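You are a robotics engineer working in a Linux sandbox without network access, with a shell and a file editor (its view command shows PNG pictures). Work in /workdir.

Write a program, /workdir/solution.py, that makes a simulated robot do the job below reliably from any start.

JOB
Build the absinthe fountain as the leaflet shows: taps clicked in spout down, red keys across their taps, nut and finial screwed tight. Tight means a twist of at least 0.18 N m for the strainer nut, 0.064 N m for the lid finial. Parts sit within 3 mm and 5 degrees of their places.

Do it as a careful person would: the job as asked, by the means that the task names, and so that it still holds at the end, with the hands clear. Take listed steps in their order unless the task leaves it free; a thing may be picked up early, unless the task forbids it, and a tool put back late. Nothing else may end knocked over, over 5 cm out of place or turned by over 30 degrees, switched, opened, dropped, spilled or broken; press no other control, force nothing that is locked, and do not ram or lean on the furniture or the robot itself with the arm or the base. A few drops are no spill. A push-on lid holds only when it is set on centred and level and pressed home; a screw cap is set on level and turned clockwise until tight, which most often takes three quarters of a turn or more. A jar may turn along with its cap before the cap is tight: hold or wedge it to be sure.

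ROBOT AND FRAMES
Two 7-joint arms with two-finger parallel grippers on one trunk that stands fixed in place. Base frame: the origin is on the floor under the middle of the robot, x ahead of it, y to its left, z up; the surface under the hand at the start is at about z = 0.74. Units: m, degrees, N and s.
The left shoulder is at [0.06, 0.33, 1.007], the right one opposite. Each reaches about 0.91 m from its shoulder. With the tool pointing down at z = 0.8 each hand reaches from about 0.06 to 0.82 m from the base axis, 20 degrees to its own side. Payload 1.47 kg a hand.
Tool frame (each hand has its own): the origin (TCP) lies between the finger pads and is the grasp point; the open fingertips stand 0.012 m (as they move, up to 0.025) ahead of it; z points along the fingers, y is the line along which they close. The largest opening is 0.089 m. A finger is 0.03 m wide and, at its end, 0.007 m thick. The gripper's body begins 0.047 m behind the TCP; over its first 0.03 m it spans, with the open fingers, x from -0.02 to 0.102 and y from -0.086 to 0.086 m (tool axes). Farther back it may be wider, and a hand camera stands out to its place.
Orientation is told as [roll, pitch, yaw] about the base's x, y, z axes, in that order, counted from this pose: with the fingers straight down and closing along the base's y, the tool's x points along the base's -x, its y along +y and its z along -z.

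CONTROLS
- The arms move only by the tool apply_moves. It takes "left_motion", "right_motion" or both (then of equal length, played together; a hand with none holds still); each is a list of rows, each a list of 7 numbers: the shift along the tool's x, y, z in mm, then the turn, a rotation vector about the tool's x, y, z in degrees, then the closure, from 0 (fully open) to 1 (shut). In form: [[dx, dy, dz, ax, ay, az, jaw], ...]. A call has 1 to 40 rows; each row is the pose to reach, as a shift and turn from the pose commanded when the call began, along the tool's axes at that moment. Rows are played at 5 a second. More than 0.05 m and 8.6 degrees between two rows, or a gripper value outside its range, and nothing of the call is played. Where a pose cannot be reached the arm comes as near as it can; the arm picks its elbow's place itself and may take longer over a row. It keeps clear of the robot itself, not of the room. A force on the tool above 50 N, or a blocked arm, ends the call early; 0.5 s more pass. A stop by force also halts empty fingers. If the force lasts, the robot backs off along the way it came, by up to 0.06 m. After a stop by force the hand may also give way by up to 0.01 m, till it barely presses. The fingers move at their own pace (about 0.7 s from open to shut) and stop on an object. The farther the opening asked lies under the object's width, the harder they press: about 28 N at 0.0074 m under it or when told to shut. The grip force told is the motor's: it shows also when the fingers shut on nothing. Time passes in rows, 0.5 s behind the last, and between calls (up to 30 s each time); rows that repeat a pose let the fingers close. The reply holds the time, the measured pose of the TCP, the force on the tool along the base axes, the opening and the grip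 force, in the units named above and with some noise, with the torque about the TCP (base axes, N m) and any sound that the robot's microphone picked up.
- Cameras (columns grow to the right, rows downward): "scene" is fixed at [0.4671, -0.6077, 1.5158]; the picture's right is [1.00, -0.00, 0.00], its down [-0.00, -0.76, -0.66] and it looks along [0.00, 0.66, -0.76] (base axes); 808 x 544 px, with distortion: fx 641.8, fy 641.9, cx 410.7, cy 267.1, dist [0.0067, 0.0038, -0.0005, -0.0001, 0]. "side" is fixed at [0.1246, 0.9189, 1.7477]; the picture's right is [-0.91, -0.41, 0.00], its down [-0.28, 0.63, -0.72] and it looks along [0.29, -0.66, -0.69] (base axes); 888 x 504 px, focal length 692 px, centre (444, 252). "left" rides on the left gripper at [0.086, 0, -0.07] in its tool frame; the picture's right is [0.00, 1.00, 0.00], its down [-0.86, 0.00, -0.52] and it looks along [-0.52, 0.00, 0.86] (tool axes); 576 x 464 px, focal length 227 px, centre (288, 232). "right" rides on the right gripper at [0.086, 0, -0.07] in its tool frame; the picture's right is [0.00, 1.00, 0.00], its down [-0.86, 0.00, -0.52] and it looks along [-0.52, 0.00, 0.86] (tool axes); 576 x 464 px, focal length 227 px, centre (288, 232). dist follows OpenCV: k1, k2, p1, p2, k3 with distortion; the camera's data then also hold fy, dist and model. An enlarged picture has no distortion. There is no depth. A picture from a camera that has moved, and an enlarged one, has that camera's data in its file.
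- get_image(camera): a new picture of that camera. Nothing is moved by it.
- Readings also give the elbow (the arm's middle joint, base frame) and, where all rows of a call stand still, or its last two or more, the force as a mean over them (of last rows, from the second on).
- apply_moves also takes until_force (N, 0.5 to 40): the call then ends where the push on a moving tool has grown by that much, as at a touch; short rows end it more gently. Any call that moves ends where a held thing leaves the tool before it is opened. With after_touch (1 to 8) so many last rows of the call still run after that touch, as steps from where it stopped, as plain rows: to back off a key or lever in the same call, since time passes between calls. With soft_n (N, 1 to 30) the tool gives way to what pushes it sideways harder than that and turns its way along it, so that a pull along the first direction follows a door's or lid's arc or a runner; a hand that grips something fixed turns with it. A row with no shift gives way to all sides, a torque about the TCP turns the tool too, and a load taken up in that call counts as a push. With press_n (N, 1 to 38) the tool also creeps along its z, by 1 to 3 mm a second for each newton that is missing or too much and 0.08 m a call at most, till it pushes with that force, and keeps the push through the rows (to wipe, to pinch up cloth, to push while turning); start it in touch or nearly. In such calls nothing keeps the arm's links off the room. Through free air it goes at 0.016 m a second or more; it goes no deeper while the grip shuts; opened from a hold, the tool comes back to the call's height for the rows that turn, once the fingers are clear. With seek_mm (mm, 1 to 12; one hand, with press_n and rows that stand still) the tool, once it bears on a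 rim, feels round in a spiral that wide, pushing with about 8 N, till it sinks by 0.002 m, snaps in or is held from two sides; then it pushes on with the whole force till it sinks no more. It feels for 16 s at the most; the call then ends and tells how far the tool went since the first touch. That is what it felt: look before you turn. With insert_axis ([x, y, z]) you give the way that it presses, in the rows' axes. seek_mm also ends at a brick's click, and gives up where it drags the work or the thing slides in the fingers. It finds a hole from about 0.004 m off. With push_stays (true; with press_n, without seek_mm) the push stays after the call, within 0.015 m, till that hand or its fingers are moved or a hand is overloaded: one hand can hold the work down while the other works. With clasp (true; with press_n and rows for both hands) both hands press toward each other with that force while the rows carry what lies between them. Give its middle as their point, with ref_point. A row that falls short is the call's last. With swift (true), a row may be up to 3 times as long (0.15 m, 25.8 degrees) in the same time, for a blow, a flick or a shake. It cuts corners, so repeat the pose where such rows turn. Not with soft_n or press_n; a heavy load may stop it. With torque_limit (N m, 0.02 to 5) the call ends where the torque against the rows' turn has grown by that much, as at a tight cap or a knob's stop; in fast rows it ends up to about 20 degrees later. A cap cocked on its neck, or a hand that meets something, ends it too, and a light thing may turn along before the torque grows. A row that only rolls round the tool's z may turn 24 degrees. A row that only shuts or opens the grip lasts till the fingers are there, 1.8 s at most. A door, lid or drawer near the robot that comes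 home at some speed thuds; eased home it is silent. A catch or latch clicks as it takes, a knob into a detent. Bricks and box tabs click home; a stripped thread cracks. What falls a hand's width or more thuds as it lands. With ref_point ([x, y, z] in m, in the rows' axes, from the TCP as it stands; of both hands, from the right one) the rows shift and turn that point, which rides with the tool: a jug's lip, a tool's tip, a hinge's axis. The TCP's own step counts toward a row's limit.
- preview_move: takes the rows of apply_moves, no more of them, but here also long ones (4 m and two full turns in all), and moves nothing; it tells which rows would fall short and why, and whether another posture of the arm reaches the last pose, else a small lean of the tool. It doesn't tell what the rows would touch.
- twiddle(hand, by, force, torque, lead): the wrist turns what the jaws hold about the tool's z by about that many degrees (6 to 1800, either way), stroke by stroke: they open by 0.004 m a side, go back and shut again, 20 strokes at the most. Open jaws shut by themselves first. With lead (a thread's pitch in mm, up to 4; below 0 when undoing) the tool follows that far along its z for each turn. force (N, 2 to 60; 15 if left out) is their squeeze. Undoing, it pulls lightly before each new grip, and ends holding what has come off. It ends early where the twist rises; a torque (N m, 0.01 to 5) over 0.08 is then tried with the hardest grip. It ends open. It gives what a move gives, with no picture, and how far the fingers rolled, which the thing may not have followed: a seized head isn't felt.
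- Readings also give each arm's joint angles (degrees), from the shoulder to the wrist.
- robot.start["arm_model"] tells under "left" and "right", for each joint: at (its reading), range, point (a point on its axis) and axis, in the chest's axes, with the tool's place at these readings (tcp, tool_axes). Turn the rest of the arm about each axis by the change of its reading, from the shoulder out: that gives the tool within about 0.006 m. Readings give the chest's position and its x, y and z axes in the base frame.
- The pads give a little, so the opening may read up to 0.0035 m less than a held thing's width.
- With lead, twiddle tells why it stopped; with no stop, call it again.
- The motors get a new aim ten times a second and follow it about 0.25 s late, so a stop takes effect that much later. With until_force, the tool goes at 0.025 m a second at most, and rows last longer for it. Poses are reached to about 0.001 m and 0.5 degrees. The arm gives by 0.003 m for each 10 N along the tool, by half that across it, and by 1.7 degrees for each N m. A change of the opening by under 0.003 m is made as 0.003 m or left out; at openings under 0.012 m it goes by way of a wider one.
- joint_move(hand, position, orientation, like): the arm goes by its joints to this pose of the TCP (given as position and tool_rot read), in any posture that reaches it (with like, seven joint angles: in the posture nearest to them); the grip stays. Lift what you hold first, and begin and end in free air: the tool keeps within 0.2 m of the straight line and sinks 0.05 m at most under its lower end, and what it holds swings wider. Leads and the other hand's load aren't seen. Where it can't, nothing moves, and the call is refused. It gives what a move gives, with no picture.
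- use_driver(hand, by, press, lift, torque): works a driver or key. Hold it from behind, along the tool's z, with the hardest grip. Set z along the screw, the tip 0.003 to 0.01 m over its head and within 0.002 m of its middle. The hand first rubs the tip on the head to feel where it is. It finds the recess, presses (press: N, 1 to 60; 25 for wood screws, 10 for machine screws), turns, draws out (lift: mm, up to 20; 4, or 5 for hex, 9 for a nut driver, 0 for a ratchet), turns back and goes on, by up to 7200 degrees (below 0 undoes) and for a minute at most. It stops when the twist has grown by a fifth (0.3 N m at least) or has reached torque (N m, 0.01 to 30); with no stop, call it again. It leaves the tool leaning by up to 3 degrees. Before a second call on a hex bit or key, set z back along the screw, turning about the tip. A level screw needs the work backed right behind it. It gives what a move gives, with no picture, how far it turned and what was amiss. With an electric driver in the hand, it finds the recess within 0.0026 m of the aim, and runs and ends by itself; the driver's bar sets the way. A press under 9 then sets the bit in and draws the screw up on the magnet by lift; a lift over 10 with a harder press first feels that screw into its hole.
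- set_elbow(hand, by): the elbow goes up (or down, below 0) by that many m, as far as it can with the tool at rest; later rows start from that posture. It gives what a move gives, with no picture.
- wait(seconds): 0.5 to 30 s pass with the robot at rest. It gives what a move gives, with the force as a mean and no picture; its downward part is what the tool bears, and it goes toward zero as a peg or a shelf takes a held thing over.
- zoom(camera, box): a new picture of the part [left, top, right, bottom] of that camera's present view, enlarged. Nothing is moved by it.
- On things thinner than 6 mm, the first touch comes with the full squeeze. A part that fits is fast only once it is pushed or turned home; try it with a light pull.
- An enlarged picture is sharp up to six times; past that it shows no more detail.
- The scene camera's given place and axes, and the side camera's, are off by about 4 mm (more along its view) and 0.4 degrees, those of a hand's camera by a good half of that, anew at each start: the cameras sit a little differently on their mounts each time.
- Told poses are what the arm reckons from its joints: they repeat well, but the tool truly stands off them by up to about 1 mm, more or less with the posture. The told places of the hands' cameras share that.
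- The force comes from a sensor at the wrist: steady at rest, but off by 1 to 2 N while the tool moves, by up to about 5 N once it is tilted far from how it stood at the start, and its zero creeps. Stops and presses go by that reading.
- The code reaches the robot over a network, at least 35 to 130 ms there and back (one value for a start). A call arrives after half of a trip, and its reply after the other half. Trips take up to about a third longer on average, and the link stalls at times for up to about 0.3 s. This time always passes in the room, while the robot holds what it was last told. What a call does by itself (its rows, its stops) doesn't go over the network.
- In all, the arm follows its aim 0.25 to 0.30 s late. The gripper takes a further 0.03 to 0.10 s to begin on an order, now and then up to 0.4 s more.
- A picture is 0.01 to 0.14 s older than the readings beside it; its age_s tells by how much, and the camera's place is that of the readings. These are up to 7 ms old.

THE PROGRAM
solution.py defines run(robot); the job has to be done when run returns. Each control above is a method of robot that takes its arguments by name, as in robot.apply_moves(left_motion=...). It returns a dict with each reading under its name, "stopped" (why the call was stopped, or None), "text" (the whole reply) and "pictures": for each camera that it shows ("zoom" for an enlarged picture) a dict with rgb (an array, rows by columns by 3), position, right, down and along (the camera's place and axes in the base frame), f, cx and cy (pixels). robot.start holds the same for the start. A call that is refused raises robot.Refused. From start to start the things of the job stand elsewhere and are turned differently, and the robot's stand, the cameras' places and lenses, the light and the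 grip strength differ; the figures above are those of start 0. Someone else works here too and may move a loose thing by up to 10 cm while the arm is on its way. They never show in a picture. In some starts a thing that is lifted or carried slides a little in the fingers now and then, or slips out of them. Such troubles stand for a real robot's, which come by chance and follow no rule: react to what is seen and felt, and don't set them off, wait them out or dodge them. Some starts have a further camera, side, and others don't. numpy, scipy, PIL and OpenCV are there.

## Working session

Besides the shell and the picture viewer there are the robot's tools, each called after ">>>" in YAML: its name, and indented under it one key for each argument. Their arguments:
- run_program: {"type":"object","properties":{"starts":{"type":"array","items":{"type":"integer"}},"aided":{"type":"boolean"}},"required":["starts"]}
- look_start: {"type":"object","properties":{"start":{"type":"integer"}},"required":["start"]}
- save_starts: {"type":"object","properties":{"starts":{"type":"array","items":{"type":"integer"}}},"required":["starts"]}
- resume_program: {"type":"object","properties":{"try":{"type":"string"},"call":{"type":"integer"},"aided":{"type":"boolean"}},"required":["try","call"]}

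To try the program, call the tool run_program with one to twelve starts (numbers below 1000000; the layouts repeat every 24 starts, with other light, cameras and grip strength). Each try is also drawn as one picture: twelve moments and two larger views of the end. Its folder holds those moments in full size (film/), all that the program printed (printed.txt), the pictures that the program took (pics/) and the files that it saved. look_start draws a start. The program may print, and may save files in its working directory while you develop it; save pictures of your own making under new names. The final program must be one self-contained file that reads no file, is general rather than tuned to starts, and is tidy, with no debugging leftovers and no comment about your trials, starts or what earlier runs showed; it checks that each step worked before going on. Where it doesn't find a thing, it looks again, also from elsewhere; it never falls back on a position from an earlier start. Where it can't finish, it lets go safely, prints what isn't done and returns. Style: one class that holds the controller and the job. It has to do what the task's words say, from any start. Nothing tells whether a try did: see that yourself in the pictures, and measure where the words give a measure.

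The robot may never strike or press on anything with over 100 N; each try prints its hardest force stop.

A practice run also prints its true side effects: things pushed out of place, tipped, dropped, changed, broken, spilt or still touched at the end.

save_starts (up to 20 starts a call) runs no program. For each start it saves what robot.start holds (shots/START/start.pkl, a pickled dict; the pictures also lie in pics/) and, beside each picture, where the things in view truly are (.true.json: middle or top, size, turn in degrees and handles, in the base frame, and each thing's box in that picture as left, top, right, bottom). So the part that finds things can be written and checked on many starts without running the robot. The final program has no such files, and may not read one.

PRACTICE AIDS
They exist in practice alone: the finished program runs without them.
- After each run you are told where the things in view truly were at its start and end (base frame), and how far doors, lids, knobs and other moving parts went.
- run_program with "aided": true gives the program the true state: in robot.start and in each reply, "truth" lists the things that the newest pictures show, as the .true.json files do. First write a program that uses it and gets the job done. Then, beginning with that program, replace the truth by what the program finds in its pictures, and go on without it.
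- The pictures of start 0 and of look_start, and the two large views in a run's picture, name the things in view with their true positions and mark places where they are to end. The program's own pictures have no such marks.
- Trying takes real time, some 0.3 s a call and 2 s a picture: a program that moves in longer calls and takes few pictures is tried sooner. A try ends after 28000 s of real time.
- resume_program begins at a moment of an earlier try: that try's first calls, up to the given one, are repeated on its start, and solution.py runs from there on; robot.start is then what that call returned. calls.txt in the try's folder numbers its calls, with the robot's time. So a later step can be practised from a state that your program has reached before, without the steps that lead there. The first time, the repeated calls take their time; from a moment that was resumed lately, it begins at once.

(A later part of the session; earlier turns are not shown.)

```bash
cd /workdir; cat src/i_seating.py
```

```text
    # ------------------------------------------------------------ seating

    def seat_pose(self, plan, out=0.0):
        """The tool pose that has the held thing so many mm out from its seat."""
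        return place_of(plan.seat, out) @ SYMMETRY[plan.thing.kind][plan.put.index] @ np.linalg.inv(self.held[plan.put.hand].offset)

    def short(self, plan):
        """How many mm the held thing is short of its seat."""
        return (self.tool(plan.put.hand) - self.seat_pose(plan))[:3, 3] @ outward(plan.seat) / MM

    def meeting(self, thing, parent):
        """The points of a thing and of its parent that lie near each other, and the parent's solids there."""
        own, theirs = skin_of(thing), skin_of(parent)
        gaps = cKDTree(own).query(theirs)[0]
        theirs = theirs[gaps < gaps.min() + 45 * MM]
        gaps = cKDTree(theirs).query(own)[0]
        near = distance(solids_of(parent), theirs).min(1) < 3 * MM
        return own[gaps < gaps.min() + 30 * MM], theirs, SHAPES[parent.kind][near]

    def line_up(self, plan):
        """Brings the held thing before its seat and corrects it by what the cameras see.

        The bowl and the nut go by the hub, for the stud hardly shows through the glass.
        """
        hand, seat, thing = plan.put.hand, plan.seat, plan.thing
        hold, above = self.held[hand], self.aim[hand]
        parent = self.all("hub")[0] if thing.kind in ("bowl", "nut") else seat.parent
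        if self.move(hand, self.seat_pose(plan, seat.hover + 2), step=4 * MM, until_force=4):
            self.move(hand, above)
        for _ in range(3):
            own, theirs, solids = self.meeting(thing, parent)
            views = self.look_round(plan.put, [(thing, own), (parent, theirs)], np.vstack([skin_of(thing), theirs]), 2)
            self.read_hold(hand, views, parent, solids)
            if self.shaky(hand):
                raise Setback(f"the {thing.kind} has slid in the fingers")
            goal = self.seat_pose(plan, seat.hover)
            d, r = difference(thing.pose, goal @ hold.offset)
            self.move(hand, goal, step=4 * MM, swing=3)
            if np.linalg.norm(d) < 6 * MM and np.linalg.norm(r) < 5:
                return
        raise Setback(f"the {thing.kind} can't be lined up")

    def feed(self, plan, force, slack, out=-6.0):
        """Moves the held thing in till it meets this force. If that is over slack mm short of its seat, tries a little to each side."""
        hand, hold = plan.put.hand, self.held[plan.put.hand]
        across = np.linalg.svd(outward(plan.seat)[None])[2][1:]
        rings = np.vstack([np.zeros(3), circle(0.9 * MM, 0, MM), circle(1.8 * MM, 0, 1.1 * MM), np.zeros(3)])
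        least, steps = np.inf, []
        while True:
            self.move(hand, self.seat_pose(plan, out), step=2 * MM, until_force=force)
            short = self.short(plan)
            if short <= slack:
                return
            if short < least - 2.5:
                least, steps = short, list(np.diff(rings[:, :2], axis=0) @ across)
            if not steps:
                raise Setback(f"the {plan.thing.kind} stops {short:.0f} mm short of its seat")
            back = self.seat_pose(plan, short + 2.5)
            hold.offset = pose(-steps.pop(0) @ back[:3, :3]) @ hold.offset
            self.play({hand: [back, self.seat_pose(plan, short + 2.5)]})

    def draw_back(self, plan):
        """Draws the held thing back from its seat with no more than a light pull. Tells whether it came."""
        hand, seat = plan.put.hand, plan.seat
        for _ in range(2):
            left = seat.hover - self.short(plan)
            if left < 2 or not self.move(hand, pose(outward(seat) * left * MM) @ self.aim[hand], step=1.5 * MM, until_force=4):
                self.move(hand, pose(Z * seat.rise * MM) @ self.seat_pose(plan, seat.hover), step=5 * MM)
                return True
        return False

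    def click_in(self, plan):
        """Pushes a tap into its socket till it snaps, while the other hand holds the stem against the push."""
        hand, backing, out = plan.put.hand, plan.backing, outward(plan.seat)
        other, snaps = backing.hand, self.snaps
        self.feed(plan, 3, 8, 5)
        self.approach(backing)
        stud = skin_of(self.foot)
        body = self.standing(self.fountain(), self.foot.pose, (1, 1, 0), 1)
        self.measure([self.picture(other, stud[stud[:, 2] > TABLE + 0.14])], self.fountain(), [body])
        self.close_on(other, pose(body.pose[:3, 3], backing.place[:3, :3]) @ backing.grip.tool, backing.grip)
        start, zero = self.tool(hand), {h: self.force(h) for h in HANDS}
        for _ in range(40):
            push, brace = (self.force(h) - zero[h] for h in (hand, other))
            if self.snaps > snaps or push @ out > 44:
                break
            step = np.interp(push @ out, (25, 35), (1.5, 0.7)) * MM * out
            drift = (start - self.tool(hand))[:3, 3]
            steps = {hand: 0.7 * (drift - out * (drift @ out)) - step, other: 0.2 * MM * (0.86 * push + brace) + 0.7 * step * (push @ out > 2)}
            if self.play({h: [pose(steps[h]) @ self.aim[h]] * 2 for h in HANDS}):
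                break
        self.relax(*HANDS)
        self.release(other)
        if self.snaps == snaps:
            raise Setback("the tap doesn't click")

    def press(self, hand, rows, force, **options):
        """Plays rows while the hand pushes straight down."""
        self.play({hand: rows}, press_n=force, insert_axis=(-self.aim[hand][2, :3]).tolist(), **options)

    def settle(self, plan):
        """Lets the nut slide onto its stud between loosened pads, for in a firm grip it jolts the keys as its thread catches.

        Tells whether it got so far without touching the stud.
        """
        hand, hold = plan.put.hand, self.held[plan.put.hand]
        if self.move(hand, self.seat_pose(plan, 13.5), step=MM, until_force=2.5):
            return False
        self.set_jaws(hand, self.opening(hand) + 5)
        self.set_jaws(hand, 0)
        self.check_grip(hand)
        hold.thing.pose = shift(z=-5.5) @ hold.thing.pose
        hold.offset, self.held[hand] = np.linalg.inv(self.tool(hand)) @ hold.thing.pose, hold
        return True

    def start_thread(self, plan):
        """Sets a screwed part on its stud and gives it a first turn under a light push, so that the thread takes."""
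        hand, thing = plan.put.hand, plan.thing
        if thing.kind != "nut" or not self.settle(plan):
            self.feed(plan, 4, 13)
        self.park(OTHER[hand])
        centre = thing.pose[:3, 3]
        swing = arc(hand, self.joints(hand), centre, gripper(self.opening(hand)), self.world(hand))
        thing.turned = min(-swing.last, 30)
        self.press(hand, [self.aim[hand]] * 5, 4)
        self.press(hand, swung(self.aim[hand], centre, 0, -thing.turned, 7), 4)
        self.held[hand].offset = np.linalg.inv(self.tool(hand)) @ pose(thing.pose[:3, 3], place_of(plan.seat)[:3, :3])
        plan.put.index = 0
        if plan.seat.parent is self.foot and self.draw_back(plan):
            raise Setback(f"the {thing.kind}'s thread doesn't take")

    @contextmanager
    def fitting(self, plan):
        """Lets go of a thing once it is fitted. After a setback it takes the thing off again, unless it sits fast."""
        thing, hand = plan.thing, plan.put.hand
        thing.built = False
        try:
            yield
        except Setback as setback:
            self.release(OTHER[hand])
            if not self.held[hand] or self.draw_back(plan):
                raise
            self.report(setback)
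        thing.seat, thing.index, thing.built = plan.seat, plan.put.index, True
        self.release(hand)

    def approve(self, thing, stance=None, strict=True, proud=np.inf):
        """Checks by eye that a thing sits in its place, and no more than proud mm above it; if so, counts it as done.

        Keys are held to a closer limit while the bowl isn't in the way of setting them right.
        """
        gap, askew = self.inspect(thing, stance)
        high = (thing.pose - place_of(thing.seat))[2, 3] / MM
        keen = 2.3 if thing.kind == "key" and self.loose("bowl") else 3
        thing.done = max(gap, askew) < (keen if strict and not self.doubt else 4) and high < proud
        if thing.done:
            thing.pose = place_of(thing.seat) @ SYMMETRY[thing.kind][thing.index]
        self.report(f"the {thing.kind} {'sits' if thing.done else 'is off its seat'}: {gap:.1f} mm, {askew:.1f} degrees")
        return thing.done

    def bring_home(self, plan):
        """Takes the held thing the last of the way."""
        if plan.thing.kind == "tap":
            self.click_in(plan)
        elif plan.thing.kind in THREADS:
            self.start_thread(plan)
        else:
            self.feed(plan, 6, 3.5 if plan.thing.kind in ("key", "lid") else 7)

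    def put_on(self, kind):
        """Brings a part of this kind from the table to its seat."""
        plan = self.fetch(kind)
        self.travel(plan.put.hand, plan.put.joints[-1])
        with self.fitting(plan):
            self.line_up(plan)
            self.bring_home(plan)
        if kind not in THREADS:
            self.approve(plan.thing, None if kind == "key" else plan.put)

    def set_right(self, thing):
        """Grips a part that is off its seat and moves it there, or a good part of the way."""
        thing.pose, thing.index = thing.pose @ np.linalg.inv(SYMMETRY[thing.kind][thing.index]), 0
        out = max((thing.pose - place_of(thing.seat))[:3, 3] @ outward(thing.seat) / MM, 0)
        way = between(thing.pose, place_of(thing.seat, out), 1, 30)
        lead = way[0] @ np.linalg.inv(thing.pose)
        for awkward in (False, True):
            put = easiest(self.options(thing.kind, grips(thing.kind, [thing.pose], self.supports(), awkward), thing.pose, [lead], thing).values())
            if put:
                break
        plan = put and self.with_backing(Record(thing=thing, seat=thing.seat, put=put, cost=0))
        if not plan:
            raise Setback(f"no hand can get at the {thing.kind}")
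        self.approach(put)
        self.grasp(put.hand, thing, put.grip, SYMMETRY[thing.kind][put.index])
        with self.fitting(plan):
            self.move(put.hand, self.seat_pose(plan, out) if len(way) == 1 else lead @ self.aim[put.hand], step=2 * MM, swing=2, until_force=8)
            if len(way) == 1:
                self.bring_home(plan)

    def reseat(self, thing):
        """Looks at a part that may be off its seat, and sets it right while it is."""
        for attempt in range(5):
            if self.approve(thing, strict=attempt < 2):
                return
            self.make_way()
            self.set_right(thing)
        raise Setback(f"the {thing.kind} won't sit")
```

```bash
cd /workdir; ls bak; for d in bak/src_052 bak/src_057 bak/src_063; do echo $d; grep -h -A6 "def turn_tight" $d/*.py; grep -h -A1 "^THREADS" $d/*.py; done; cat dev/x_watch.py; cat dev/x_settle.py
```

```text
solution_052.py
src_052
src_054
src_058
src_059
src_061
src_063
src_069
src_ctx3
bak/src_052
    def turn_tight(self, stance, thing):
        """Turns a gripped part clockwise, stroke by stroke, till it is tight. The stroke that draws it home goes through in one."""
        hand, swing, thread = stance.hand, stance.arc, THREADS[thing.kind]
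        tool, span, at, met, zeros = self.aim[hand], swing.first - swing.last, 0.0, False, []

        def jaws(opening):
            """Opens or shuts the jaws; the axis of the strokes gives way to the force that the grip brings."""
THREADS = {"nut": Record(pitch=1.1, turns=6, tight=0.18, rush=36, pull=18),
           "finial": Record(pitch=1.0, turns=3, tight=0.064, rush=0, pull=11)}
bak/src_057
bak/src_063
    def turn_tight(self, stance, thing):
        """Turns a gripped part clockwise, stroke by stroke, till it is tight.

        The nut's stroke that draws it home goes through in one. The finial's strokes bear down, which keeps the lid from turning along.
        """
        hand, swing, thread = stance.hand, stance.arc, THREADS[thing.kind]
        tool, span, at, down = self.aim[hand], swing.first - swing.last, 0.0, np.eye(4)
THREADS = {"nut": Record(pitch=1.1, turns=6, tight=0.18, rush=42, pull=15, push=0),
           "finial": Record(pitch=1.0, turns=3, tight=0.064, rush=0, pull=8, push=15)}
def yaws(b):
    T = b.robot._r.get_image(camera="scene")["truth"]; T = T.get("things", []) if isinstance(T, dict) else T
    d = {}
    for t in T:
        n = t["name"].split()[-1]; m = t.get("centre") or t.get("top")
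        if n in ("key", "hub", "nut", "bowl", "foot", "sleeve", "lid", "finial") and m[2] > 0.8 and np.linalg.norm((np.array(m) - b.foot.pose[:3, 3])[:2]) < 0.09:
            if n == "key": n += str(int(round(heading(np.array(m) - b.foot.pose[:3, 3]) / 90)) % 4)
            d[n] = (t["yaw"], m)
    return d
def show(b, tag):
    d = yaws(b); h = d.get("hub", (np.nan, [0, 0]))
    log(f"X #{b.robot.n} {tag} hub {h[0]} {h[1][:2]} keys {[round((d['key%d' % k][0] - h[0] + 45) % 90 - 45) if 'key%d' % k in d and h[0] == h[0] else None for k in range(4)]} | " + " ".join(f"{n} {d[n][0]:.0f}" for n in ("foot", "sleeve", "bowl", "nut", "lid", "finial") if n in d))
def hook(name, before=False):
    f = getattr(Dev, name)
    def g(self, *a, **k):
        on = sum(t.built for t in self.all("key")) > 0
        if on and before: show(self, "pre-" + name)
        r = f(self, *a, **k)
        if on: show(self, name)
        return r
    setattr(Dev, name, g)
for n in ("feed", "turn_tight", "square_hub"): hook(n, True)
for n in ("approve", "start_thread", "set_right"): hook(n)
def main(b):
    b.build()
    b.stand_clear(); show(b, "end")
def main(b):
    h = "left"; nut = b.all("nut")[0]
    b.aim = {k: b.tool(k) for k in HANDS}; b.jaws[h] = 0; b.jaws["right"] = FULL_OPENING; b.ground()
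    seat = seats_for("nut", b.fountain())[0]
    at = pose(b.foot.pose[:3, 3] + Z * 199 * MM, place_of(seat)[:3, :3])
    hold = b.held[h] = Record(thing=nut, offset=np.linalg.inv(b.tool(h)) @ at); nut.pose = at
    b.grips[h] = Record(tool=np.linalg.inv(hold.offset), width=25.6, spare=14, cost=0)
    plan = Record(thing=nut, seat=seat, put=Record(hand=h, index=0))
    show(b, "hover")
    with b.fitting(plan):
        b.bring_home(plan)
    show(b, "on")
    b.build(); b.stand_clear(); show(b, "end")grep: bak/src_057/*.py: No such file or directory
grep: bak/src_057/*.py: No such file or directory
```

```bash
cd /workdir; for r in 069_start21 069_start38 069_start20 069_start22 069_start43; do echo == $r; awk '/the nut is tight/{print NR; exit}' runs/$r/log.txt | while read n; do sed -n "$((n-12)),$((n))p" runs/$r/log.txt | cut -c1-210; done; done
```

```text
== 069_start21
#1259 2375.0 apply [(15,[0.2,-0.1,0.3,-0.0,-0.0,120.0,1.0])] {'torque_limit': 0.22} l p=[620.0,92.5,997.5] r=[0.1,0.2,60.1] F=[-1.1,1.3,0.4] M=[-0.13,-0.19,0.03] w=25.9  
   twist 0.030 from 1950
#1260 2376.2 apply [(2,[0.0,-0.0,0.0,-0.0,0.0,-0.0,0.5])]  l p=[620.0,92.5,997.5] r=[0.1,0.2,60.1] F=[-1.3,0.7,0.3] M=[-0.11,-0.21,0.03] w=39.5  
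#1261 2378.1 apply [(6,[0.0,0.0,-0.0,-0.0,-0.0,-120.0,0.5])] {'swift': True} l p=[619.9,92.3,997.5] r=[0.2,-0.1,-179.5] F=[-1.0,0.7,0.4] M=[-0.11,-0.17,0.03] w=39.5  
#1262 2379.3 apply [(2,[-0.0,0.0,0.0,0.0,0.0,-0.0,1.0])]  l p=[619.9,92.5,997.5] r=[0.1,-0.1,-180.0] F=[-1.0,1.4,0.5] M=[-0.15,-0.14,0.05] w=25.5  
#1263 2380.7 apply [(4,[0.0,-0.2,0.1,0.0,0.0,30.0,1.0])] {'torque_limit': 0.22} l p=[620.0,92.4,997.2] r=[0.2,-0.1,150.3] F=[-0.7,1.4,0.2] M=[-0.15,-0.16,0.02] w=25.5  
   twist 0.020 from 2070
#1264 2381.9 apply [(2,[-0.0,0.0,0.0,0.0,0.0,-0.0,0.5])]  l p=[620.0,92.4,997.2] r=[0.2,-0.1,150.4] F=[-1.0,1.0,0.4] M=[-0.16,-0.17,0.03] w=39.5  
#1265 2382.9 apply [(2,[0.0,-0.0,-0.0,0.0,0.0,-30.0,0.5])] {'swift': True} l p=[620.3,93.4,997.7] r=[0.1,-0.1,-179.5] F=[-0.8,0.7,0.3] M=[-0.11,-0.14,0.04] w=39.5  
#1266 2384.1 apply [(2,[0.0,0.0,0.0,0.0,0.0,-0.0,1.0])]  l p=[620.1,92.4,997.8] r=[0.1,-0.1,-179.5] F=[-1.0,1.8,0.2] M=[-0.13,-0.18,0.05] w=25.5  
#1267 2385.7 apply [(5,[0.0,-0.2,0.2,-0.0,-0.0,102.0,1.0])] {'swift': True} l p=[620.5,92.0,997.3] r=[-0.1,0.1,78.7] F=[-0.2,0.4,0.5] M=[-0.15,-0.19,0.29] w=25.5  
   twist 0.290 from 2100
== #1267 2386s the nut is tight at 0.26 N m
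== 069_start38
#1016 1799.6 apply [(2,[0.0,-0.0,0.0,0.0,-0.0,-0.0,0.5])]  r p=[667.2,-6.6,996.8] r=[-0.1,19.8,146.7] F=[-0.8,0.2,-0.6] M=[-0.01,-0.15,0.03] w=39.7  
#1017 1801.4 apply [(6,[6.3,3.8,2.3,41.0,-0.0,-112.8,0.5])] {'swift': True} r p=[671.7,-13.8,997.8] r=[0.4,20.0,-93.0] F=[-0.4,0.0,-0.1] M=[0.02,-0.08,0.0] w=39.7  
#1018 1802.6 apply [(2,[0.0,-0.0,0.0,0.0,0.0,0.0,1.0])]  r p=[670.8,-13.8,998.0] r=[-0.2,20.2,-93.1] F=[-1.5,-0.5,0.9] M=[0.1,-0.01,-0.01] w=25.7  
#1019 1804.0 apply [(4,[0.8,-2.0,-0.2,-10.3,0.0,28.2,1.0])] {'torque_limit': 0.22} r p=[668.6,-13.2,997.6] r=[-0.2,20.2,-123.2] F=[-3.3,-1.8,0.5] M=[0.07,-0.12,0.01] w=25.7  
   twist 0.000 from 2070
#1020 1805.2 apply [(2,[-0.0,-0.0,0.0,-0.0,-0.0,0.0,0.5])]  r p=[669.2,-12.4,997.5] r=[-0.2,20.2,-123.2] F=[-0.7,0.0,-0.3] M=[0.04,-0.13,-0.02] w=39.7  
#1021 1806.4 apply [(2,[0.6,2.2,0.2,10.3,-0.0,-28.2,0.5])] {'swift': True} r p=[671.1,-13.8,997.1] r=[0.1,20.0,-93.3] F=[-0.7,0.0,-0.5] M=[0.04,-0.13,-0.03] w=39.7  
#1022 1807.6 apply [(2,[-0.0,0.0,0.0,0.0,0.0,0.0,1.0])]  r p=[670.8,-13.6,997.1] r=[0.1,20.0,-93.3] F=[-1.7,-0.1,-0.3] M=[0.03,-0.11,0.0] w=25.7  
#1023 1810.0 apply [(5,[4.7,-4.9,1.8,-34.9,-0.0,95.8,1.0])] {'swift': True} r p=[666.6,-8.2,996.9] r=[-0.1,19.9,165.1] F=[-2.4,-0.2,-0.5] M=[-0.05,-0.15,0.22] w=26.0  
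   twist 0.224 from 2100
#1024 1811.0 apply [(1,[0.1,-1.1,0.1,-5.1,0.0,14.1,1.0])] {'swift': True} r p=[668.1,-7.6,997.0] r=[-0.1,20.3,150.4] F=[0.0,-1.2,-0.5] M=[-0.01,-0.18,0.36] w=25.7  
   twist 0.362 from 2202
== #1024 1811s the nut is tight at 0.33 N m
== 069_start20
#1106 2043.6 apply [(15,[-0.0,0.1,0.4,-0.0,0.0,120.0,1.0])] {'torque_limit': 0.22} l p=[620.9,43.0,996.7] r=[0.1,0.0,75.3] F=[1.4,-0.4,-1.2] M=[0.11,0.21,-0.01] w=25.5  
   twist -0.011 from 1950
#1107 2044.8 apply [(2,[0.0,0.0,0.0,0.0,0.0,-0.0,0.5])]  l p=[620.9,43.0,996.7] r=[0.1,0.0,75.3] F=[1.2,-0.5,-1.3] M=[0.08,0.19,0.0] w=39.7  
#1108 2046.6 apply [(6,[-0.0,0.0,0.0,-0.0,0.0,-120.0,0.5])] {'swift': True} l p=[620.7,42.9,996.8] r=[0.0,-0.1,-164.7] F=[0.6,-0.3,-1.0] M=[0.06,0.1,0.0] w=39.7  
#1109 2047.8 apply [(2,[0.0,-0.0,0.0,0.0,0.0,0.0,1.0])]  l p=[620.6,42.8,997.1] r=[0.1,0.0,-164.6] F=[0.7,-0.3,0.1] M=[0.09,0.16,0.02] w=25.5  
#1110 2049.3 apply [(4,[0.0,-0.0,-0.1,0.0,-0.0,30.0,1.0])] {'torque_limit': 0.22} l p=[620.6,42.8,997.0] r=[0.0,0.0,165.1] F=[0.4,-0.5,-0.9] M=[0.08,0.08,-0.01] w=25.5  
   twist -0.010 from 2070
#1111 2050.5 apply [(2,[0.0,0.0,0.0,0.0,0.0,-0.0,0.5])]  l p=[620.7,42.9,997.0] r=[0.0,0.0,165.1] F=[0.5,-0.5,-1.0] M=[0.07,0.1,0.01] w=39.7  
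#1112 2051.5 apply [(2,[0.0,0.0,0.0,0.0,-0.0,-30.0,0.5])] {'swift': True} l p=[620.6,42.4,997.2] r=[0.1,0.0,-164.5] F=[1.2,-0.5,-0.8] M=[0.08,0.2,0.0] w=39.7  
#1113 2052.7 apply [(2,[0.0,-0.0,0.0,0.0,0.0,0.0,1.0])]  l p=[620.7,42.7,997.1] r=[0.1,0.0,-164.5] F=[1.1,-0.2,-0.8] M=[0.09,0.19,0.02] w=26.1  
#1114 2054.4 apply [(5,[-0.0,-0.1,0.2,-0.0,0.0,102.0,1.0])] {'swift': True} l p=[621.1,43.3,996.9] r=[0.0,-0.1,93.7] F=[0.6,0.3,-0.5] M=[0.07,0.18,0.35] w=26.1  
   twist 0.350 from 2100
== #1114 2054s the nut is tight at 0.35 N m
== 069_start22
#961 1661.8 apply [(15,[-0.1,0.1,0.3,0.0,-0.0,120.0,1.0])] {'torque_limit': 0.22} l p=[619.7,91.1,997.4] r=[0.0,-0.1,170.1] F=[-0.3,0.2,-0.4] M=[-0.03,-0.09,-0.07] w=26.0  
   twist -0.070 from 1950
#962 1663.0 apply [(2,[0.0,0.0,0.0,-0.0,-0.0,0.0,0.5])]  l p=[619.6,91.1,997.3] r=[0.0,-0.1,170.1] F=[-0.4,0.1,-0.3] M=[-0.02,-0.12,-0.05] w=39.6  
#963 1664.8 apply [(6,[0.0,-0.0,0.0,0.0,-0.0,-120.0,0.5])] {'swift': True} l p=[620.2,90.7,997.0] r=[0.0,-0.3,-69.9] F=[0.0,0.4,-0.2] M=[-0.06,-0.05,-0.05] w=39.6  
#964 1666.0 apply [(2,[0.0,0.0,0.0,0.0,-0.0,-0.0,1.0])]  l p=[620.3,90.4,997.0] r=[0.0,0.0,-70.0] F=[1.0,-1.1,0.1] M=[0.02,-0.05,-0.04] w=25.6  
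#965 1667.4 apply [(4,[-0.3,0.1,0.1,-0.0,0.0,30.0,1.0])] {'torque_limit': 0.22} l p=[619.9,90.4,996.9] r=[0.0,0.0,-100.2] F=[-0.1,0.3,-0.5] M=[-0.03,-0.07,-0.05] w=25.6  
   twist -0.050 from 2070
#966 1668.8 apply [(2,[0.0,0.0,0.0,-0.0,0.0,-0.0,0.5])]  l p=[619.9,90.4,996.9] r=[0.0,0.0,-100.2] F=[-0.1,0.2,-0.6] M=[-0.02,-0.07,-0.04] w=39.6  
#967 1670.0 apply [(2,[0.0,0.0,0.0,-0.0,0.0,-30.0,0.5])] {'swift': True} l p=[620.0,90.5,997.0] r=[0.0,0.0,-70.0] F=[-0.1,0.0,-0.4] M=[0.01,-0.07,-0.05] w=39.6  
#968 1671.4 apply [(2,[0.0,-0.0,0.0,0.0,-0.0,-0.0,1.0])]  l p=[620.3,90.6,997.0] r=[0.0,0.0,-69.9] F=[-0.2,0.1,-0.5] M=[0.01,-0.09,-0.04] w=25.6  
#969 1673.0 apply [(5,[0.0,-0.0,0.2,0.0,-0.0,102.0,1.0])] {'swift': True} l p=[620.5,90.8,996.9] r=[-0.1,0.1,-171.9] F=[0.1,1.3,-0.4] M=[-0.02,-0.1,0.19] w=26.0  
   twist 0.190 from 2100
== #969 1673s the nut is tight at 0.24 N m
== 069_start43
#1229 2211.9 apply [(14,[3.0,-2.2,0.8,-19.1,0.0,108.3,1.0])] {'torque_limit': 0.22} l p=[686.0,45.8,1000.0] r=[0.1,10.1,100.1] F=[-2.6,-3.1,-1.0] M=[0.17,-0.18,0.02] w=26.0  
   twist 0.023 from 1900
#1230 2213.1 apply [(2,[0.0,0.0,0.0,0.0,0.0,-0.0,0.5])]  l p=[686.3,46.9,1000.0] r=[0.1,10.1,99.9] F=[-0.9,-0.9,-1.2] M=[0.1,-0.15,-0.01] w=39.6  
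#1231 2215.0 apply [(6,[3.0,2.1,0.5,19.1,-0.0,-108.3,0.5])] {'swift': True} l p=[684.1,42.9,1000.1] r=[0.1,10.0,-149.8] F=[-0.9,-0.8,-1.8] M=[0.14,-0.19,-0.03] w=39.6  
#1232 2216.2 apply [(2,[0.0,0.0,0.0,0.0,0.0,-0.0,1.0])]  l p=[684.0,43.1,1000.3] r=[0.1,10.0,-149.8] F=[-1.3,-0.6,-1.3] M=[0.15,-0.21,-0.01] w=26.0  
#1233 2219.2 apply [(12,[2.2,-2.1,0.6,-17.4,0.0,98.5,1.0])] {'torque_limit': 0.22} l p=[685.6,46.2,1000.0] r=[0.1,10.1,109.9] F=[-0.5,-0.5,-1.2] M=[0.12,-0.13,-0.01] w=26.0  
   twist -0.009 from 2010
#1234 2220.4 apply [(2,[-0.0,0.0,0.0,-0.0,-0.0,-0.0,0.5])]  l p=[685.6,46.2,1000.0] r=[0.1,10.1,109.9] F=[-1.0,-1.0,-1.1] M=[0.13,-0.16,-0.01] w=39.6  
#1235 2222.0 apply [(5,[2.6,2.2,0.5,17.4,-0.0,-98.5,0.5])] {'swift': True} l p=[684.2,42.5,1001.5] r=[0.0,10.3,-149.9] F=[-0.8,-1.0,-1.4] M=[0.17,-0.17,-0.03] w=39.6  
#1236 2223.2 apply [(2,[0.0,0.0,0.0,0.0,0.0,-0.0,1.0])]  l p=[684.0,43.1,999.7] r=[-0.1,10.3,-149.8] F=[-0.4,-0.8,-1.6] M=[0.2,-0.12,0.0] w=25.6  
#1237 2224.7 apply [(5,[2.4,-2.3,0.6,-16.0,0.0,90.6,1.0])] {'swift': True} l p=[684.9,46.4,999.9] r=[0.0,9.9,118.6] F=[-3.6,0.6,-0.6] M=[0.1,-0.16,0.34] w=25.6  
   twist 0.346 from 2110
== #1237 2225s the nut is tight at 0.36 N m
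```

```bash
cd /workdir; ls runs/061_start18/s*nut* ; head -5 runs/068_start18/log.txt | cut -c1-200; grep "^X" runs/06[4-8]_start18/log.txt | cut -c1-160 | head -40; cat src/b_robot.py | sed -n 1,60p
```

```text
runs/061_start18/s1006_nut.pkl
runs/061_start18/s1068_nut.pkl
X #1006 hover hub 90.0 [0.62, 0.09] keys [1, 2, -1, -2] | foot -90 sleeve -100 bowl 101 nut -30
#1007 1895.9 apply [(3,[-0.9,-0.0,2.3,-0.0,-0.0,-0.0,1.0])] {'until_force': 2.5} l p=[616.4,92.6,1008.7] r=[0.1,20.6,150.1] F=[0.3,0.8,0.2] M=[-0.1,0.1,-0.06] w=26.1  
#1008 1897.1 apply [(2,[0.0,0.0,0.0,0.0,-0.0,-0.0,0.7])]  l p=[616.4,92.6,1008.7] r=[0.1,20.6,150.1] F=[0.3,0.6,0.6] M=[-0.07,0.08,-0.06] w=30.3  
#1009 1898.3 apply [(2,[0.0,0.0,0.0,0.0,-0.0,-0.0,1.0])]  l p=[616.3,92.6,1008.7] r=[0.1,20.6,150.1] F=[0.3,0.6,0.5] M=[-0.07,0.09,-0.07] w=26.1  
#1010 1901.1 joint   r p=[592.9,-305.0,1031.6] r=[26.2,24.5,-126.8] F=[0.6,-0.7,0.1] M=[0.11,0.08,0.06] w=88.8  
runs/064_start18/log.txt:X #1006 hover hub 90.0 [0.62, 0.09] keys [1, 2, -1, -2] | foot -90 sleeve -100 bowl 101 nut -30
runs/064_start18/log.txt:X #1008 low hub 90.0 [0.62, 0.09] keys [1, 2, -1, -2] | foot -90 sleeve -100 bowl 101 nut -30
runs/064_start18/log.txt:X #1010 caged hub 90.0 [0.62, 0.09] keys [1, 2, -1, -2] | foot -90 sleeve -100 bowl 101 nut -30
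runs/064_start18/log.txt:X #1012 regripped hub 90.0 [0.62, 0.09] keys [1, 2, -1, -2] | foot -90 sleeve -100 bowl 101 nut -30
runs/064_start18/log.txt:X #1013 pulled hub 90.0 [0.62, 0.09] keys [1, 2, -1, -2] | foot -90 sleeve -100 bowl 101 nut -30
runs/065_start18/log.txt:X #1006 hover hub 90.0 [0.62, 0.09] keys [1, 2, -1, -2] | foot -90 sleeve -100 bowl 101 nut -30
runs/065_start18/log.txt:X #1008 low hub 90.0 [0.62, 0.09] keys [1, 2, -1, -2] | foot -90 sleeve -100 bowl 101 nut -30
runs/065_start18/log.txt:X #1010 caged hub 90.0 [0.62, 0.09] keys [1, 2, -1, -2] | foot -90 sleeve -100 bowl 101 nut -28
runs/065_start18/log.txt:X #1012 regripped hub 90.0 [0.62, 0.09] keys [1, 2, -1, -2] | foot -90 sleeve -100 bowl 101 nut -28
runs/065_start18/log.txt:X #1013 pulled hub 90.0 [0.62, 0.09] keys [1, 2, -1, -2] | foot -90 sleeve -100 bowl 101 nut -28
runs/066_start18/log.txt:X #1006 hover hub 90.0 [0.62, 0.09] keys [1, 2, -1, -2] | foot -90 sleeve -100 bowl 101 nut -30
runs/066_start18/log.txt:X #1008 low hub 90.0 [0.62, 0.09] keys [1, 2, -1, -2] | foot -90 sleeve -100 bowl 101 nut -30
runs/066_start18/log.txt:X #1010 caged hub 90.0 [0.62, 0.09] keys [1, 2, -1, -2] | foot -90 sleeve -100 bowl 101 nut -31
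runs/066_start18/log.txt:X #1012 regripped hub 90.0 [0.62, 0.09] keys [1, 2, -1, -2] | foot -90 sleeve -100 bowl 101 nut -31
runs/066_start18/log.txt:X #1013 pulled hub 90.0 [0.62, 0.09] keys [1, 2, -1, -2] | foot -90 sleeve -100 bowl 101 nut -31
runs/067_start18/log.txt:X #1006 hover hub 90.0 [0.62, 0.09] keys [1, 2, -1, -2] | foot -90 sleeve -100 bowl 101 nut -30
runs/067_start18/log.txt:X #1008 low hub 90.0 [0.62, 0.09] keys [1, 2, -1, -2] | foot -90 sleeve -100 bowl 101 nut -30
runs/067_start18/log.txt:X #1010 caged hub 90.0 [0.62, 0.09] keys [1, 2, -1, -2] | foot -90 sleeve -100 bowl 101 nut -32
runs/067_start18/log.txt:X #1012 regripped hub 90.0 [0.62, 0.09] keys [1, 2, -1, -2] | foot -90 sleeve -100 bowl 101 nut -32
runs/067_start18/log.txt:X #1013 pulled hub 90.0 [0.62, 0.09] keys [1, 2, -1, -2] | foot -90 sleeve -100 bowl 101 nut -32
runs/068_start18/log.txt:X #1006 hover hub 90.0 [0.62, 0.09] keys [1, 2, -1, -2] | foot -90 sleeve -100 bowl 101 nut -30
runs/068_start18/log.txt:X #1015 start_thread hub 90.0 [0.62, 0.09] keys [1, 2, -1, -2] | foot -90 sleeve -100 bowl 101 nut -60
runs/068_start18/log.txt:X #1017 on hub 90.0 [0.62, 0.09] keys [1, 2, -1, -2] | foot -90 sleeve -100 bowl 101 nut -60
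runs/068_start18/log.txt:X #1036 pre-turn_tight hub 90.0 [0.62, 0.09] keys [1, 2, -1, -2] | foot -90 sleeve -100 bowl 101 nut -60
runs/068_start18/log.txt:X #1112 turn_tight hub 90.0 [0.62, 0.09] keys [1, 2, -1, -2] | foot -90 sleeve -100 bowl 101 nut -60
runs/068_start18/log.txt:X #1120 approve hub 90.0 [0.62, 0.09] keys [1, 2, -1, -2] | foot -90 sleeve -100 bowl 101 nut -60
runs/068_start18/log.txt:X #1161 pre-feed hub 90.0 [0.62, 0.09] keys [1, 2, -1, -2] | foot -90 sleeve -100 bowl 101 nut -60 lid 76
runs/068_start18/log.txt:X #1162 feed hub 90.0 [0.62, 0.09] keys [1, 2, -1, -2] | foot -90 sleeve -100 bowl 101 nut -60 lid 76
runs/068_start18/log.txt:X #1169 approve hub 90.0 [0.62, 0.09] keys [1, 2, -1, -2] | foot -90 sleeve -100 bowl 101 nut -60 lid 76
runs/068_start18/log.txt:X #1200 pre-feed hub 90.0 [0.62, 0.09] keys [1, 2, -1, -2] | foot -90 sleeve -100 bowl 101 nut -60 lid 76 finial -113
runs/068_start18/log.txt:X #1201 feed hub 90.0 [0.62, 0.09] keys [1, 2, -1, -2] | foot -90 sleeve -100 bowl 101 nut -60 lid 76 finial -113
runs/068_start18/log.txt:X #1205 start_thread hub 90.0 [0.62, 0.09] keys [1, 2, -1, -2] | foot -90 sleeve -100 bowl 101 nut -60 lid 76 finial -113
runs/068_start18/log.txt:X #1228 pre-turn_tight hub 90.0 [0.62, 0.09] keys [1, 2, -1, -2] | foot -90 sleeve -100 bowl 101 nut -60 lid 76 finial -116
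runs/068_start18/log.txt:X #1299 turn_tight hub 90.0 [0.62, 0.09] keys [1, 1, -1, -2] | foot -90 sleeve -101 bowl 101 nut -60 lid 62 finial -129
runs/068_start18/log.txt:X #1308 approve hub 90.0 [0.62, 0.09] keys [1, 1, -1, -2] | foot -90 sleeve -101 bowl 101 nut -60 lid 62 finial -129
runs/068_start18/log.txt:X #1334 approve hub 90.0 [0.62, 0.09] keys [1, 1, -1, -3] | foot -90 sleeve -101 bowl 101 nut -60 lid 62 finial -129
runs/068_start18/log.txt:X #1350 approve hub 90.0 [0.62, 0.09] keys [1, 1, -1, -3] | foot -90 sleeve -101 bowl 101 nut -60 lid 62 finial -129
runs/068_start18/log.txt:X #1365 approve hub 90.0 [0.62, 0.09] keys [1, 1, -1, -3] | foot -90 sleeve -101 bowl 101 nut -60 lid 62 finial -129
runs/068_start18/log.txt:X #1379 approve hub 90.0 [0.62, 0.09] keys [1, 1, -1, -3] | sleeve -101 bowl 101 nut -60 lid 62 finial -129
runs/068_start18/log.txt:X #1383 end hub 90.0 [0.62, 0.09] keys [1, 1, -1, -3] | sleeve -101 bowl 101 nut -60 lid 62 finial -129


# ---------------------------------------------------------------- the robot's body

HANDS = ("left", "right")
OTHER = {"left": "right", "right": "left"}
SIDE = {"left": 1.0, "right": -1.0}
SHOULDER = {hand: np.array([0.06, 0.33 * SIDE[hand], 1.007]) for hand in HANDS}
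UPPER_ARM = np.array([0.0525, 0.0, 0.293])
FOREARM = np.array([-0.0775, 0.0, 0.3425])
WRIST = np.array([-0.076, 0.0, 0.2468])
JOINT_LOW = np.array([-165.0, -105, -165, 38, -165, -80, -168])
JOINT_HIGH = np.array([165.0, 105, 165, 170, 165, 155, 168])
DOWN = np.diag([-1.0, 1.0, -1.0])
FULL_OPENING = 88.7
CAMERA = pose((0.086, 0, -0.07), rot(1, -31.1) @ rot(2, 90))
BALL = np.vstack([circle(np.cos(a), np.sin(a), 0.35) for a in np.linspace(-1.4, 1.4, 9)])
PEDESTALS = np.vstack([SHOULDER[hand] - Z * drop + 0.08 * BALL for hand in HANDS for drop in np.arange(0, 0.3, 0.05)])


def mirror(hand):
    return np.array([-SIDE[hand], 1] * 3 + [-SIDE[hand]])


def forward(hand, joints):
    """Tool pose, elbow and wrist of an arm."""
    q = np.asarray(joints, float) * mirror(hand)
    r = rot(2, q[..., 0]) @ rot(1, q[..., 1]) @ rot(2, q[..., 2])
    elbow = SHOULDER[hand] + r @ UPPER_ARM
    r = r @ rot(1, q[..., 3])
    wrist = elbow + r @ FOREARM
    r = r @ rot(2, q[..., 4]) @ rot(1, q[..., 5])
    return pose(wrist + r @ WRIST, r @ rot(2, q[..., 6] + 180)), elbow, wrist


def inverse(hand, tools):
    """Postures that reach the tool poses, two for each value tried for the last joint: (strain, joints)."""
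    q7 = np.arange(-165.0, 165.1, 7.5)
    d = np.einsum("nji,nj->ni", tools[:, :3, :3], tools[:, :3, 3] - SHOULDER[hand])
    d6 = np.einsum("kij,nj->nki", rot(2, q7 + 180), d) - WRIST
    a, b = np.linalg.norm(UPPER_ARM), np.linalg.norm(FOREARM)
    bend = ((d6 ** 2).sum(-1) - a * a - b * b) / (2 * a * b)
    n, k = np.nonzero(np.abs(bend) < 1)
    d6 = d6[n, k]
    q4 = np.degrees(np.arccos(bend[n, k]) + np.arctan2(*UPPER_ARM[::2]) - np.arctan2(*FOREARM[::2]))
    d4 = rot(1, -q4) @ UPPER_ARM + FOREARM
    ratio = d4[:, 2] / np.hypot(d6[:, 0], d6[:, 2])
    keep = np.tile(np.nonzero(np.abs(ratio) < 1)[0], 2)
    sign = np.repeat([1.0, -1.0], len(keep) // 2)
    strain, joints = np.full((len(tools), 2 * len(q7)), np.inf), np.zeros((len(tools), 2 * len(q7), 7))
    n, slot, q7, q4, d4, d6 = n[keep], 2 * k[keep] + (sign < 0), q7[k[keep]], q4[keep], d4[keep], d6[keep]
    q6 = wrap(np.degrees(sign * np.arccos(ratio[keep]) - np.arctan2(d6[:, 0], d6[:, 2])))
    q5 = wrap(180 - heading(np.einsum("nij,nj->ni", rot(1, q6), d6)))
    r = tools[n, :3, :3] @ rot(2, -q7 - 180) @ rot(1, -q6) @ rot(2, -q5) @ rot(1, -q4)
    q1 = heading(r[:, :, 2])
    q2 = np.degrees(np.arccos(np.clip(r[:, 2, 2], -1, 1)))
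    q3 = np.degrees(np.arctan2(r[:, 2, 1], -r[:, 2, 0]))
    back = np.abs(q3) > 90
    q = np.stack([wrap(q1 + 180 * back), np.where(back, -q2, q2), wrap(q3 + 180 * back), q4, q5, q6, q7], 1)
    spare = np.minimum(q - JOINT_LOW, JOINT_HIGH - q)
```

```bash
cd /workdir; cat src/f_builder.py
```

```text
# ---------------------------------------------------------------- the controller and the job

class Setback(Exception):
    """Something went wrong that calls for a fresh look and another try."""


class Refusal(Setback):
    """The robot has refused a call."""


# Besides setbacks, what odd pictures or readings can bring about in the sums.
MISHAPS = (Setback, ValueError, IndexError, ArithmeticError, cv2.error)


class FountainBuilder:
    def __init__(self, robot):
        self.robot, self.reading = robot, robot.start
        self.random = np.random.default_rng(0)
        self.lenses = {hand: robot.start["pictures"][hand] for hand in HANDS}
        self.cameras = {}
        self.grips = {hand: None for hand in HANDS}
        self.held = {hand: None for hand in HANDS}
        self.jaws = {hand: FULL_OPENING for hand in HANDS}
        self.aim = {hand: self.tool(hand) for hand in HANDS}
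        self.things = []
        self.area = np.array(WORKSPACE)
        self.clutter = cells(WORKSPACE, 15 * MM, TABLE + 0.2).reshape(-1, 3)
        self.snaps = 0
        self.doubt = 0.0
        self.surveyed = False
        self.square = None

    # ------------------------------------------------------------ readings

    def tool(self, hand):
        turned = Rotation.from_euler("xyz", self.reading[hand + "_tool_rot"], degrees=True).as_matrix()
        return pose(self.reading[hand + "_position"], turned @ DOWN)

    def joints(self, hand):
        return np.array(self.reading[hand + "_joint angles"], float)

    def opening(self, hand):
        return min(round(self.reading[hand + "_grip_width"] / MM), FULL_OPENING)

    def force(self, hand):
        return np.array(self.reading[hand + "_ft_force"])

    def twist(self, hand, thing):
        """The torque on a hand about the axis of an upright thing."""
        return self.reading[hand + "_moment"][2] + np.cross((self.tool(hand) - thing.pose)[:3, 3], self.force(hand))[2]

    def mean_twist(self, hand, thing):
        twists = []
        for _ in range(3):
            self.rest()
            twists.append(self.twist(hand, thing))
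        return np.mean(twists)

    def command(self, control, **arguments):
        """Calls a control, keeps its readings and notices what has left a hand. Tells whether it was stopped."""
        try:
            self.reading = getattr(self.robot, control)(**arguments)
        except self.robot.Refused as refusal:
            raise Refusal(f"{control} was refused: {refusal}") from refusal
        stopped = self.reading["stopped"] or ""
        self.snaps += "snap" in self.reading["text"]
        for hand, hold in self.held.items():
            if hold:
                hold.thing.pose = self.tool(hand) @ hold.offset
                if self.opening(hand) < 2 or ("left the tool" in stopped and hand in stopped):
                    self.held[hand] = None
                    raise Setback(f"the {hold.thing.kind} slipped out of the {hand} hand")
        return bool(stopped)

    def rest(self, seconds=0.5):
        self.command("wait", seconds=seconds)

    def report(self, text):
        print(f"{self.reading['clock']:.0f} s: {text}")

    def all(self, kind):
        return [thing for thing in self.things if thing.kind == kind]

    def loose(self, kind):
        return [thing for thing in self.all(kind) if not thing.built]

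    def fountain(self):
        return [thing for thing in self.things if thing.built]

    @property
    def foot(self):
        return self.all("foot")[0]

    # ------------------------------------------------------------ moving

    def play(self, ways, **options):
        """Plays rows for one hand or both, given as tool poses or as (tool pose, opening). Tells whether it was stopped."""
        motions = {}
        for hand, rows in ways.items():
            motion = motions[hand + "_motion"] = []
            for row in rows:
                tool, self.jaws[hand] = row if isinstance(row, tuple) else (row, self.jaws[hand])
                d, r = difference(self.aim[hand], tool)
                motion.append([*(d / MM).tolist(), *r.tolist(), float(np.clip(1 - self.jaws[hand] / FULL_OPENING, 0, 1))])
            self.aim[hand] = tool
        stopped = True
        try:
            stopped = self.command("apply_moves", **motions, **options)
        finally:
            if stopped or "press_n" in options:
                self.aim.update({hand: self.tool(hand) for hand in ways})
        return stopped

    def move(self, hand, goal, step=15 * MM, swing=5.0, **options):
        """Moves the tool straight to the goal, with the grip as it is. Tells whether it stopped short."""
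        tools = between(self.aim[hand], goal, step, swing)
        if any(self.play({hand: tools[first:first + 40]}, **options) for first in range(0, len(tools), 40)):
            return True
        d, r = difference(self.tool(hand), goal)
        if np.linalg.norm(d) < 4 * MM and np.linalg.norm(r) < 3:
            return False
        self.aim[hand] = self.tool(hand)
        return True

    def relax(self, *hands):
        """Takes the aim of these hands back to where they really are, so that they stop pushing."""
        self.play({hand: [pose((self.tool(hand) - self.aim[hand])[:3, 3] * t) @ self.aim[hand] for t in (0.3, 0.6, 1)] for hand in hands})

    def set_jaws(self, hand, opening):
        if opening:
            self.held[hand] = None
        self.play({hand: [(self.aim[hand], opening)] * 2})

    def world(self, hand, *without, extra=()):
        """The points that this hand has to keep off."""
        without += (self.held[hand] and self.held[hand].thing,)
        things = [thing for thing in self.things if not any(thing is other for other in without)]
        other = OTHER[hand]
        robot = [PEDESTALS, upper_arm(other, self.joints(other)), arm_skin(other, self.joints(other), self.opening(other))]
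        return cKDTree(np.vstack([self.clutter, skin_of(*things), *robot, *extra]))

    def load(self, hand):
        """The hand's solids and those of what it holds, in the tool frame."""
        hold = self.held[hand]
        return join(gripper(self.opening(hand)), moved(hold.offset, SHAPES[hold.thing.kind]) if hold else NOTHING)

    def pass_to(self, hand, goal):
        """Turns the joints evenly to a posture. Tells whether the robot went along."""
        start = self.joints(hand)
        count = int(np.ceil((np.abs(goal - start) / (35, 35, 50, 45, 60, 60, 120)).max() - 0.005))
        for q in np.linspace(start, goal, count + 1)[1:]:
            tool = forward(hand, q)[0]
            turned = Rotation.from_matrix(tool[:3, :3] @ DOWN).as_euler("xyz", degrees=True)
            stopped = True
            try:
                stopped = self.command("joint_move", hand=hand, position=tool[:3, 3].tolist(), orientation=turned.tolist(), like=q.tolist())
            except Refusal:
                return False
            finally:
                self.aim[hand] = self.tool(hand) if stopped else tool
            if stopped:
                raise Setback(f"the {hand} arm was stopped on its way")
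        return True

    def find_way(self, hand, joints):
        """Takes the arm to a posture, round everything that is known. Tells whether it got there."""
        solids, world = self.load(hand), self.world(hand)
        for spread in (0, 12, 25, 40):
            way = route(hand, self.joints(hand), joints, solids, world, self.random, spread)
            if way and all(self.pass_to(hand, goal) for goal in way):
                return True
        return False

    def travel(self, hand, joints):
        if not self.find_way(hand, joints):
            raise Setback(f"no way for the {hand} arm")

    def park(self, hand):
        out_of_the_way = pose((0.36, 0.48 * SIDE[hand], 1.12), rot(2, 180 + 20 * SIDE[hand]) @ rot(1, 10) @ DOWN)
        self.travel(hand, follow(hand, out_of_the_way[None, None])[1][0, 0])

    def approach(self, stance):
        """Takes an empty hand to where it stands back from its grip, with the jaws wide enough to see past."""
        roomy = room(stance.hand, stance.joints[2], gripper(50), self.world(stance.hand)) > 5 * MM
        self.set_jaws(stance.hand, max(opening_for(stance.grip), 50 * roomy))
        self.travel(stance.hand, stance.joints[2])

    def reach_round(self, hand, tool, grip):
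        """Brings the open pads to the tool pose."""
        self.move(hand, tool @ shift(z=-BACK_OFF + 5))
        self.set_jaws(hand, opening_for(grip))
        self.grips[hand] = grip
        stopped = self.move(hand, tool @ shift(z=-8), step=5 * MM, until_force=6)
        stopped = stopped or self.move(hand, tool, step=2 * MM, until_force=6)
        if stopped and np.linalg.norm(difference(self.tool(hand), tool)[0]) > 2 * MM:
            raise Setback(f"the {hand} hand met something before it could grip")

    def close_on(self, hand, tool, grip):
        self.reach_round(hand, tool, grip)
        self.set_jaws(hand, 0)
        self.check_grip(hand)

    def shaky(self, hand):
        """Whether the held thing has slid far from where it was gripped."""
        return np.linalg.norm((self.held[hand].offset @ self.grips[hand].tool)[:3, 3]) > 12 * MM

    def check_grip(self, hand):
        width = self.grips[hand].width
        if not -4 < self.opening(hand) - width < 3:
            raise Setback(f"the {hand} hand closed to {self.opening(hand)} mm instead of {width}")

    def release(self, hand):
        """Lets go and backs off along the fingers, unless the hand is free already."""
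        grip, self.grips[hand] = self.grips[hand], None
        if grip:
            self.set_jaws(hand, opening_for(grip))
            if self.play({hand: between(self.aim[hand], self.aim[hand] @ shift(z=-BACK_OFF), 8 * MM, 5)}):
                raise Setback(f"the {hand} hand was caught as it drew back")
```

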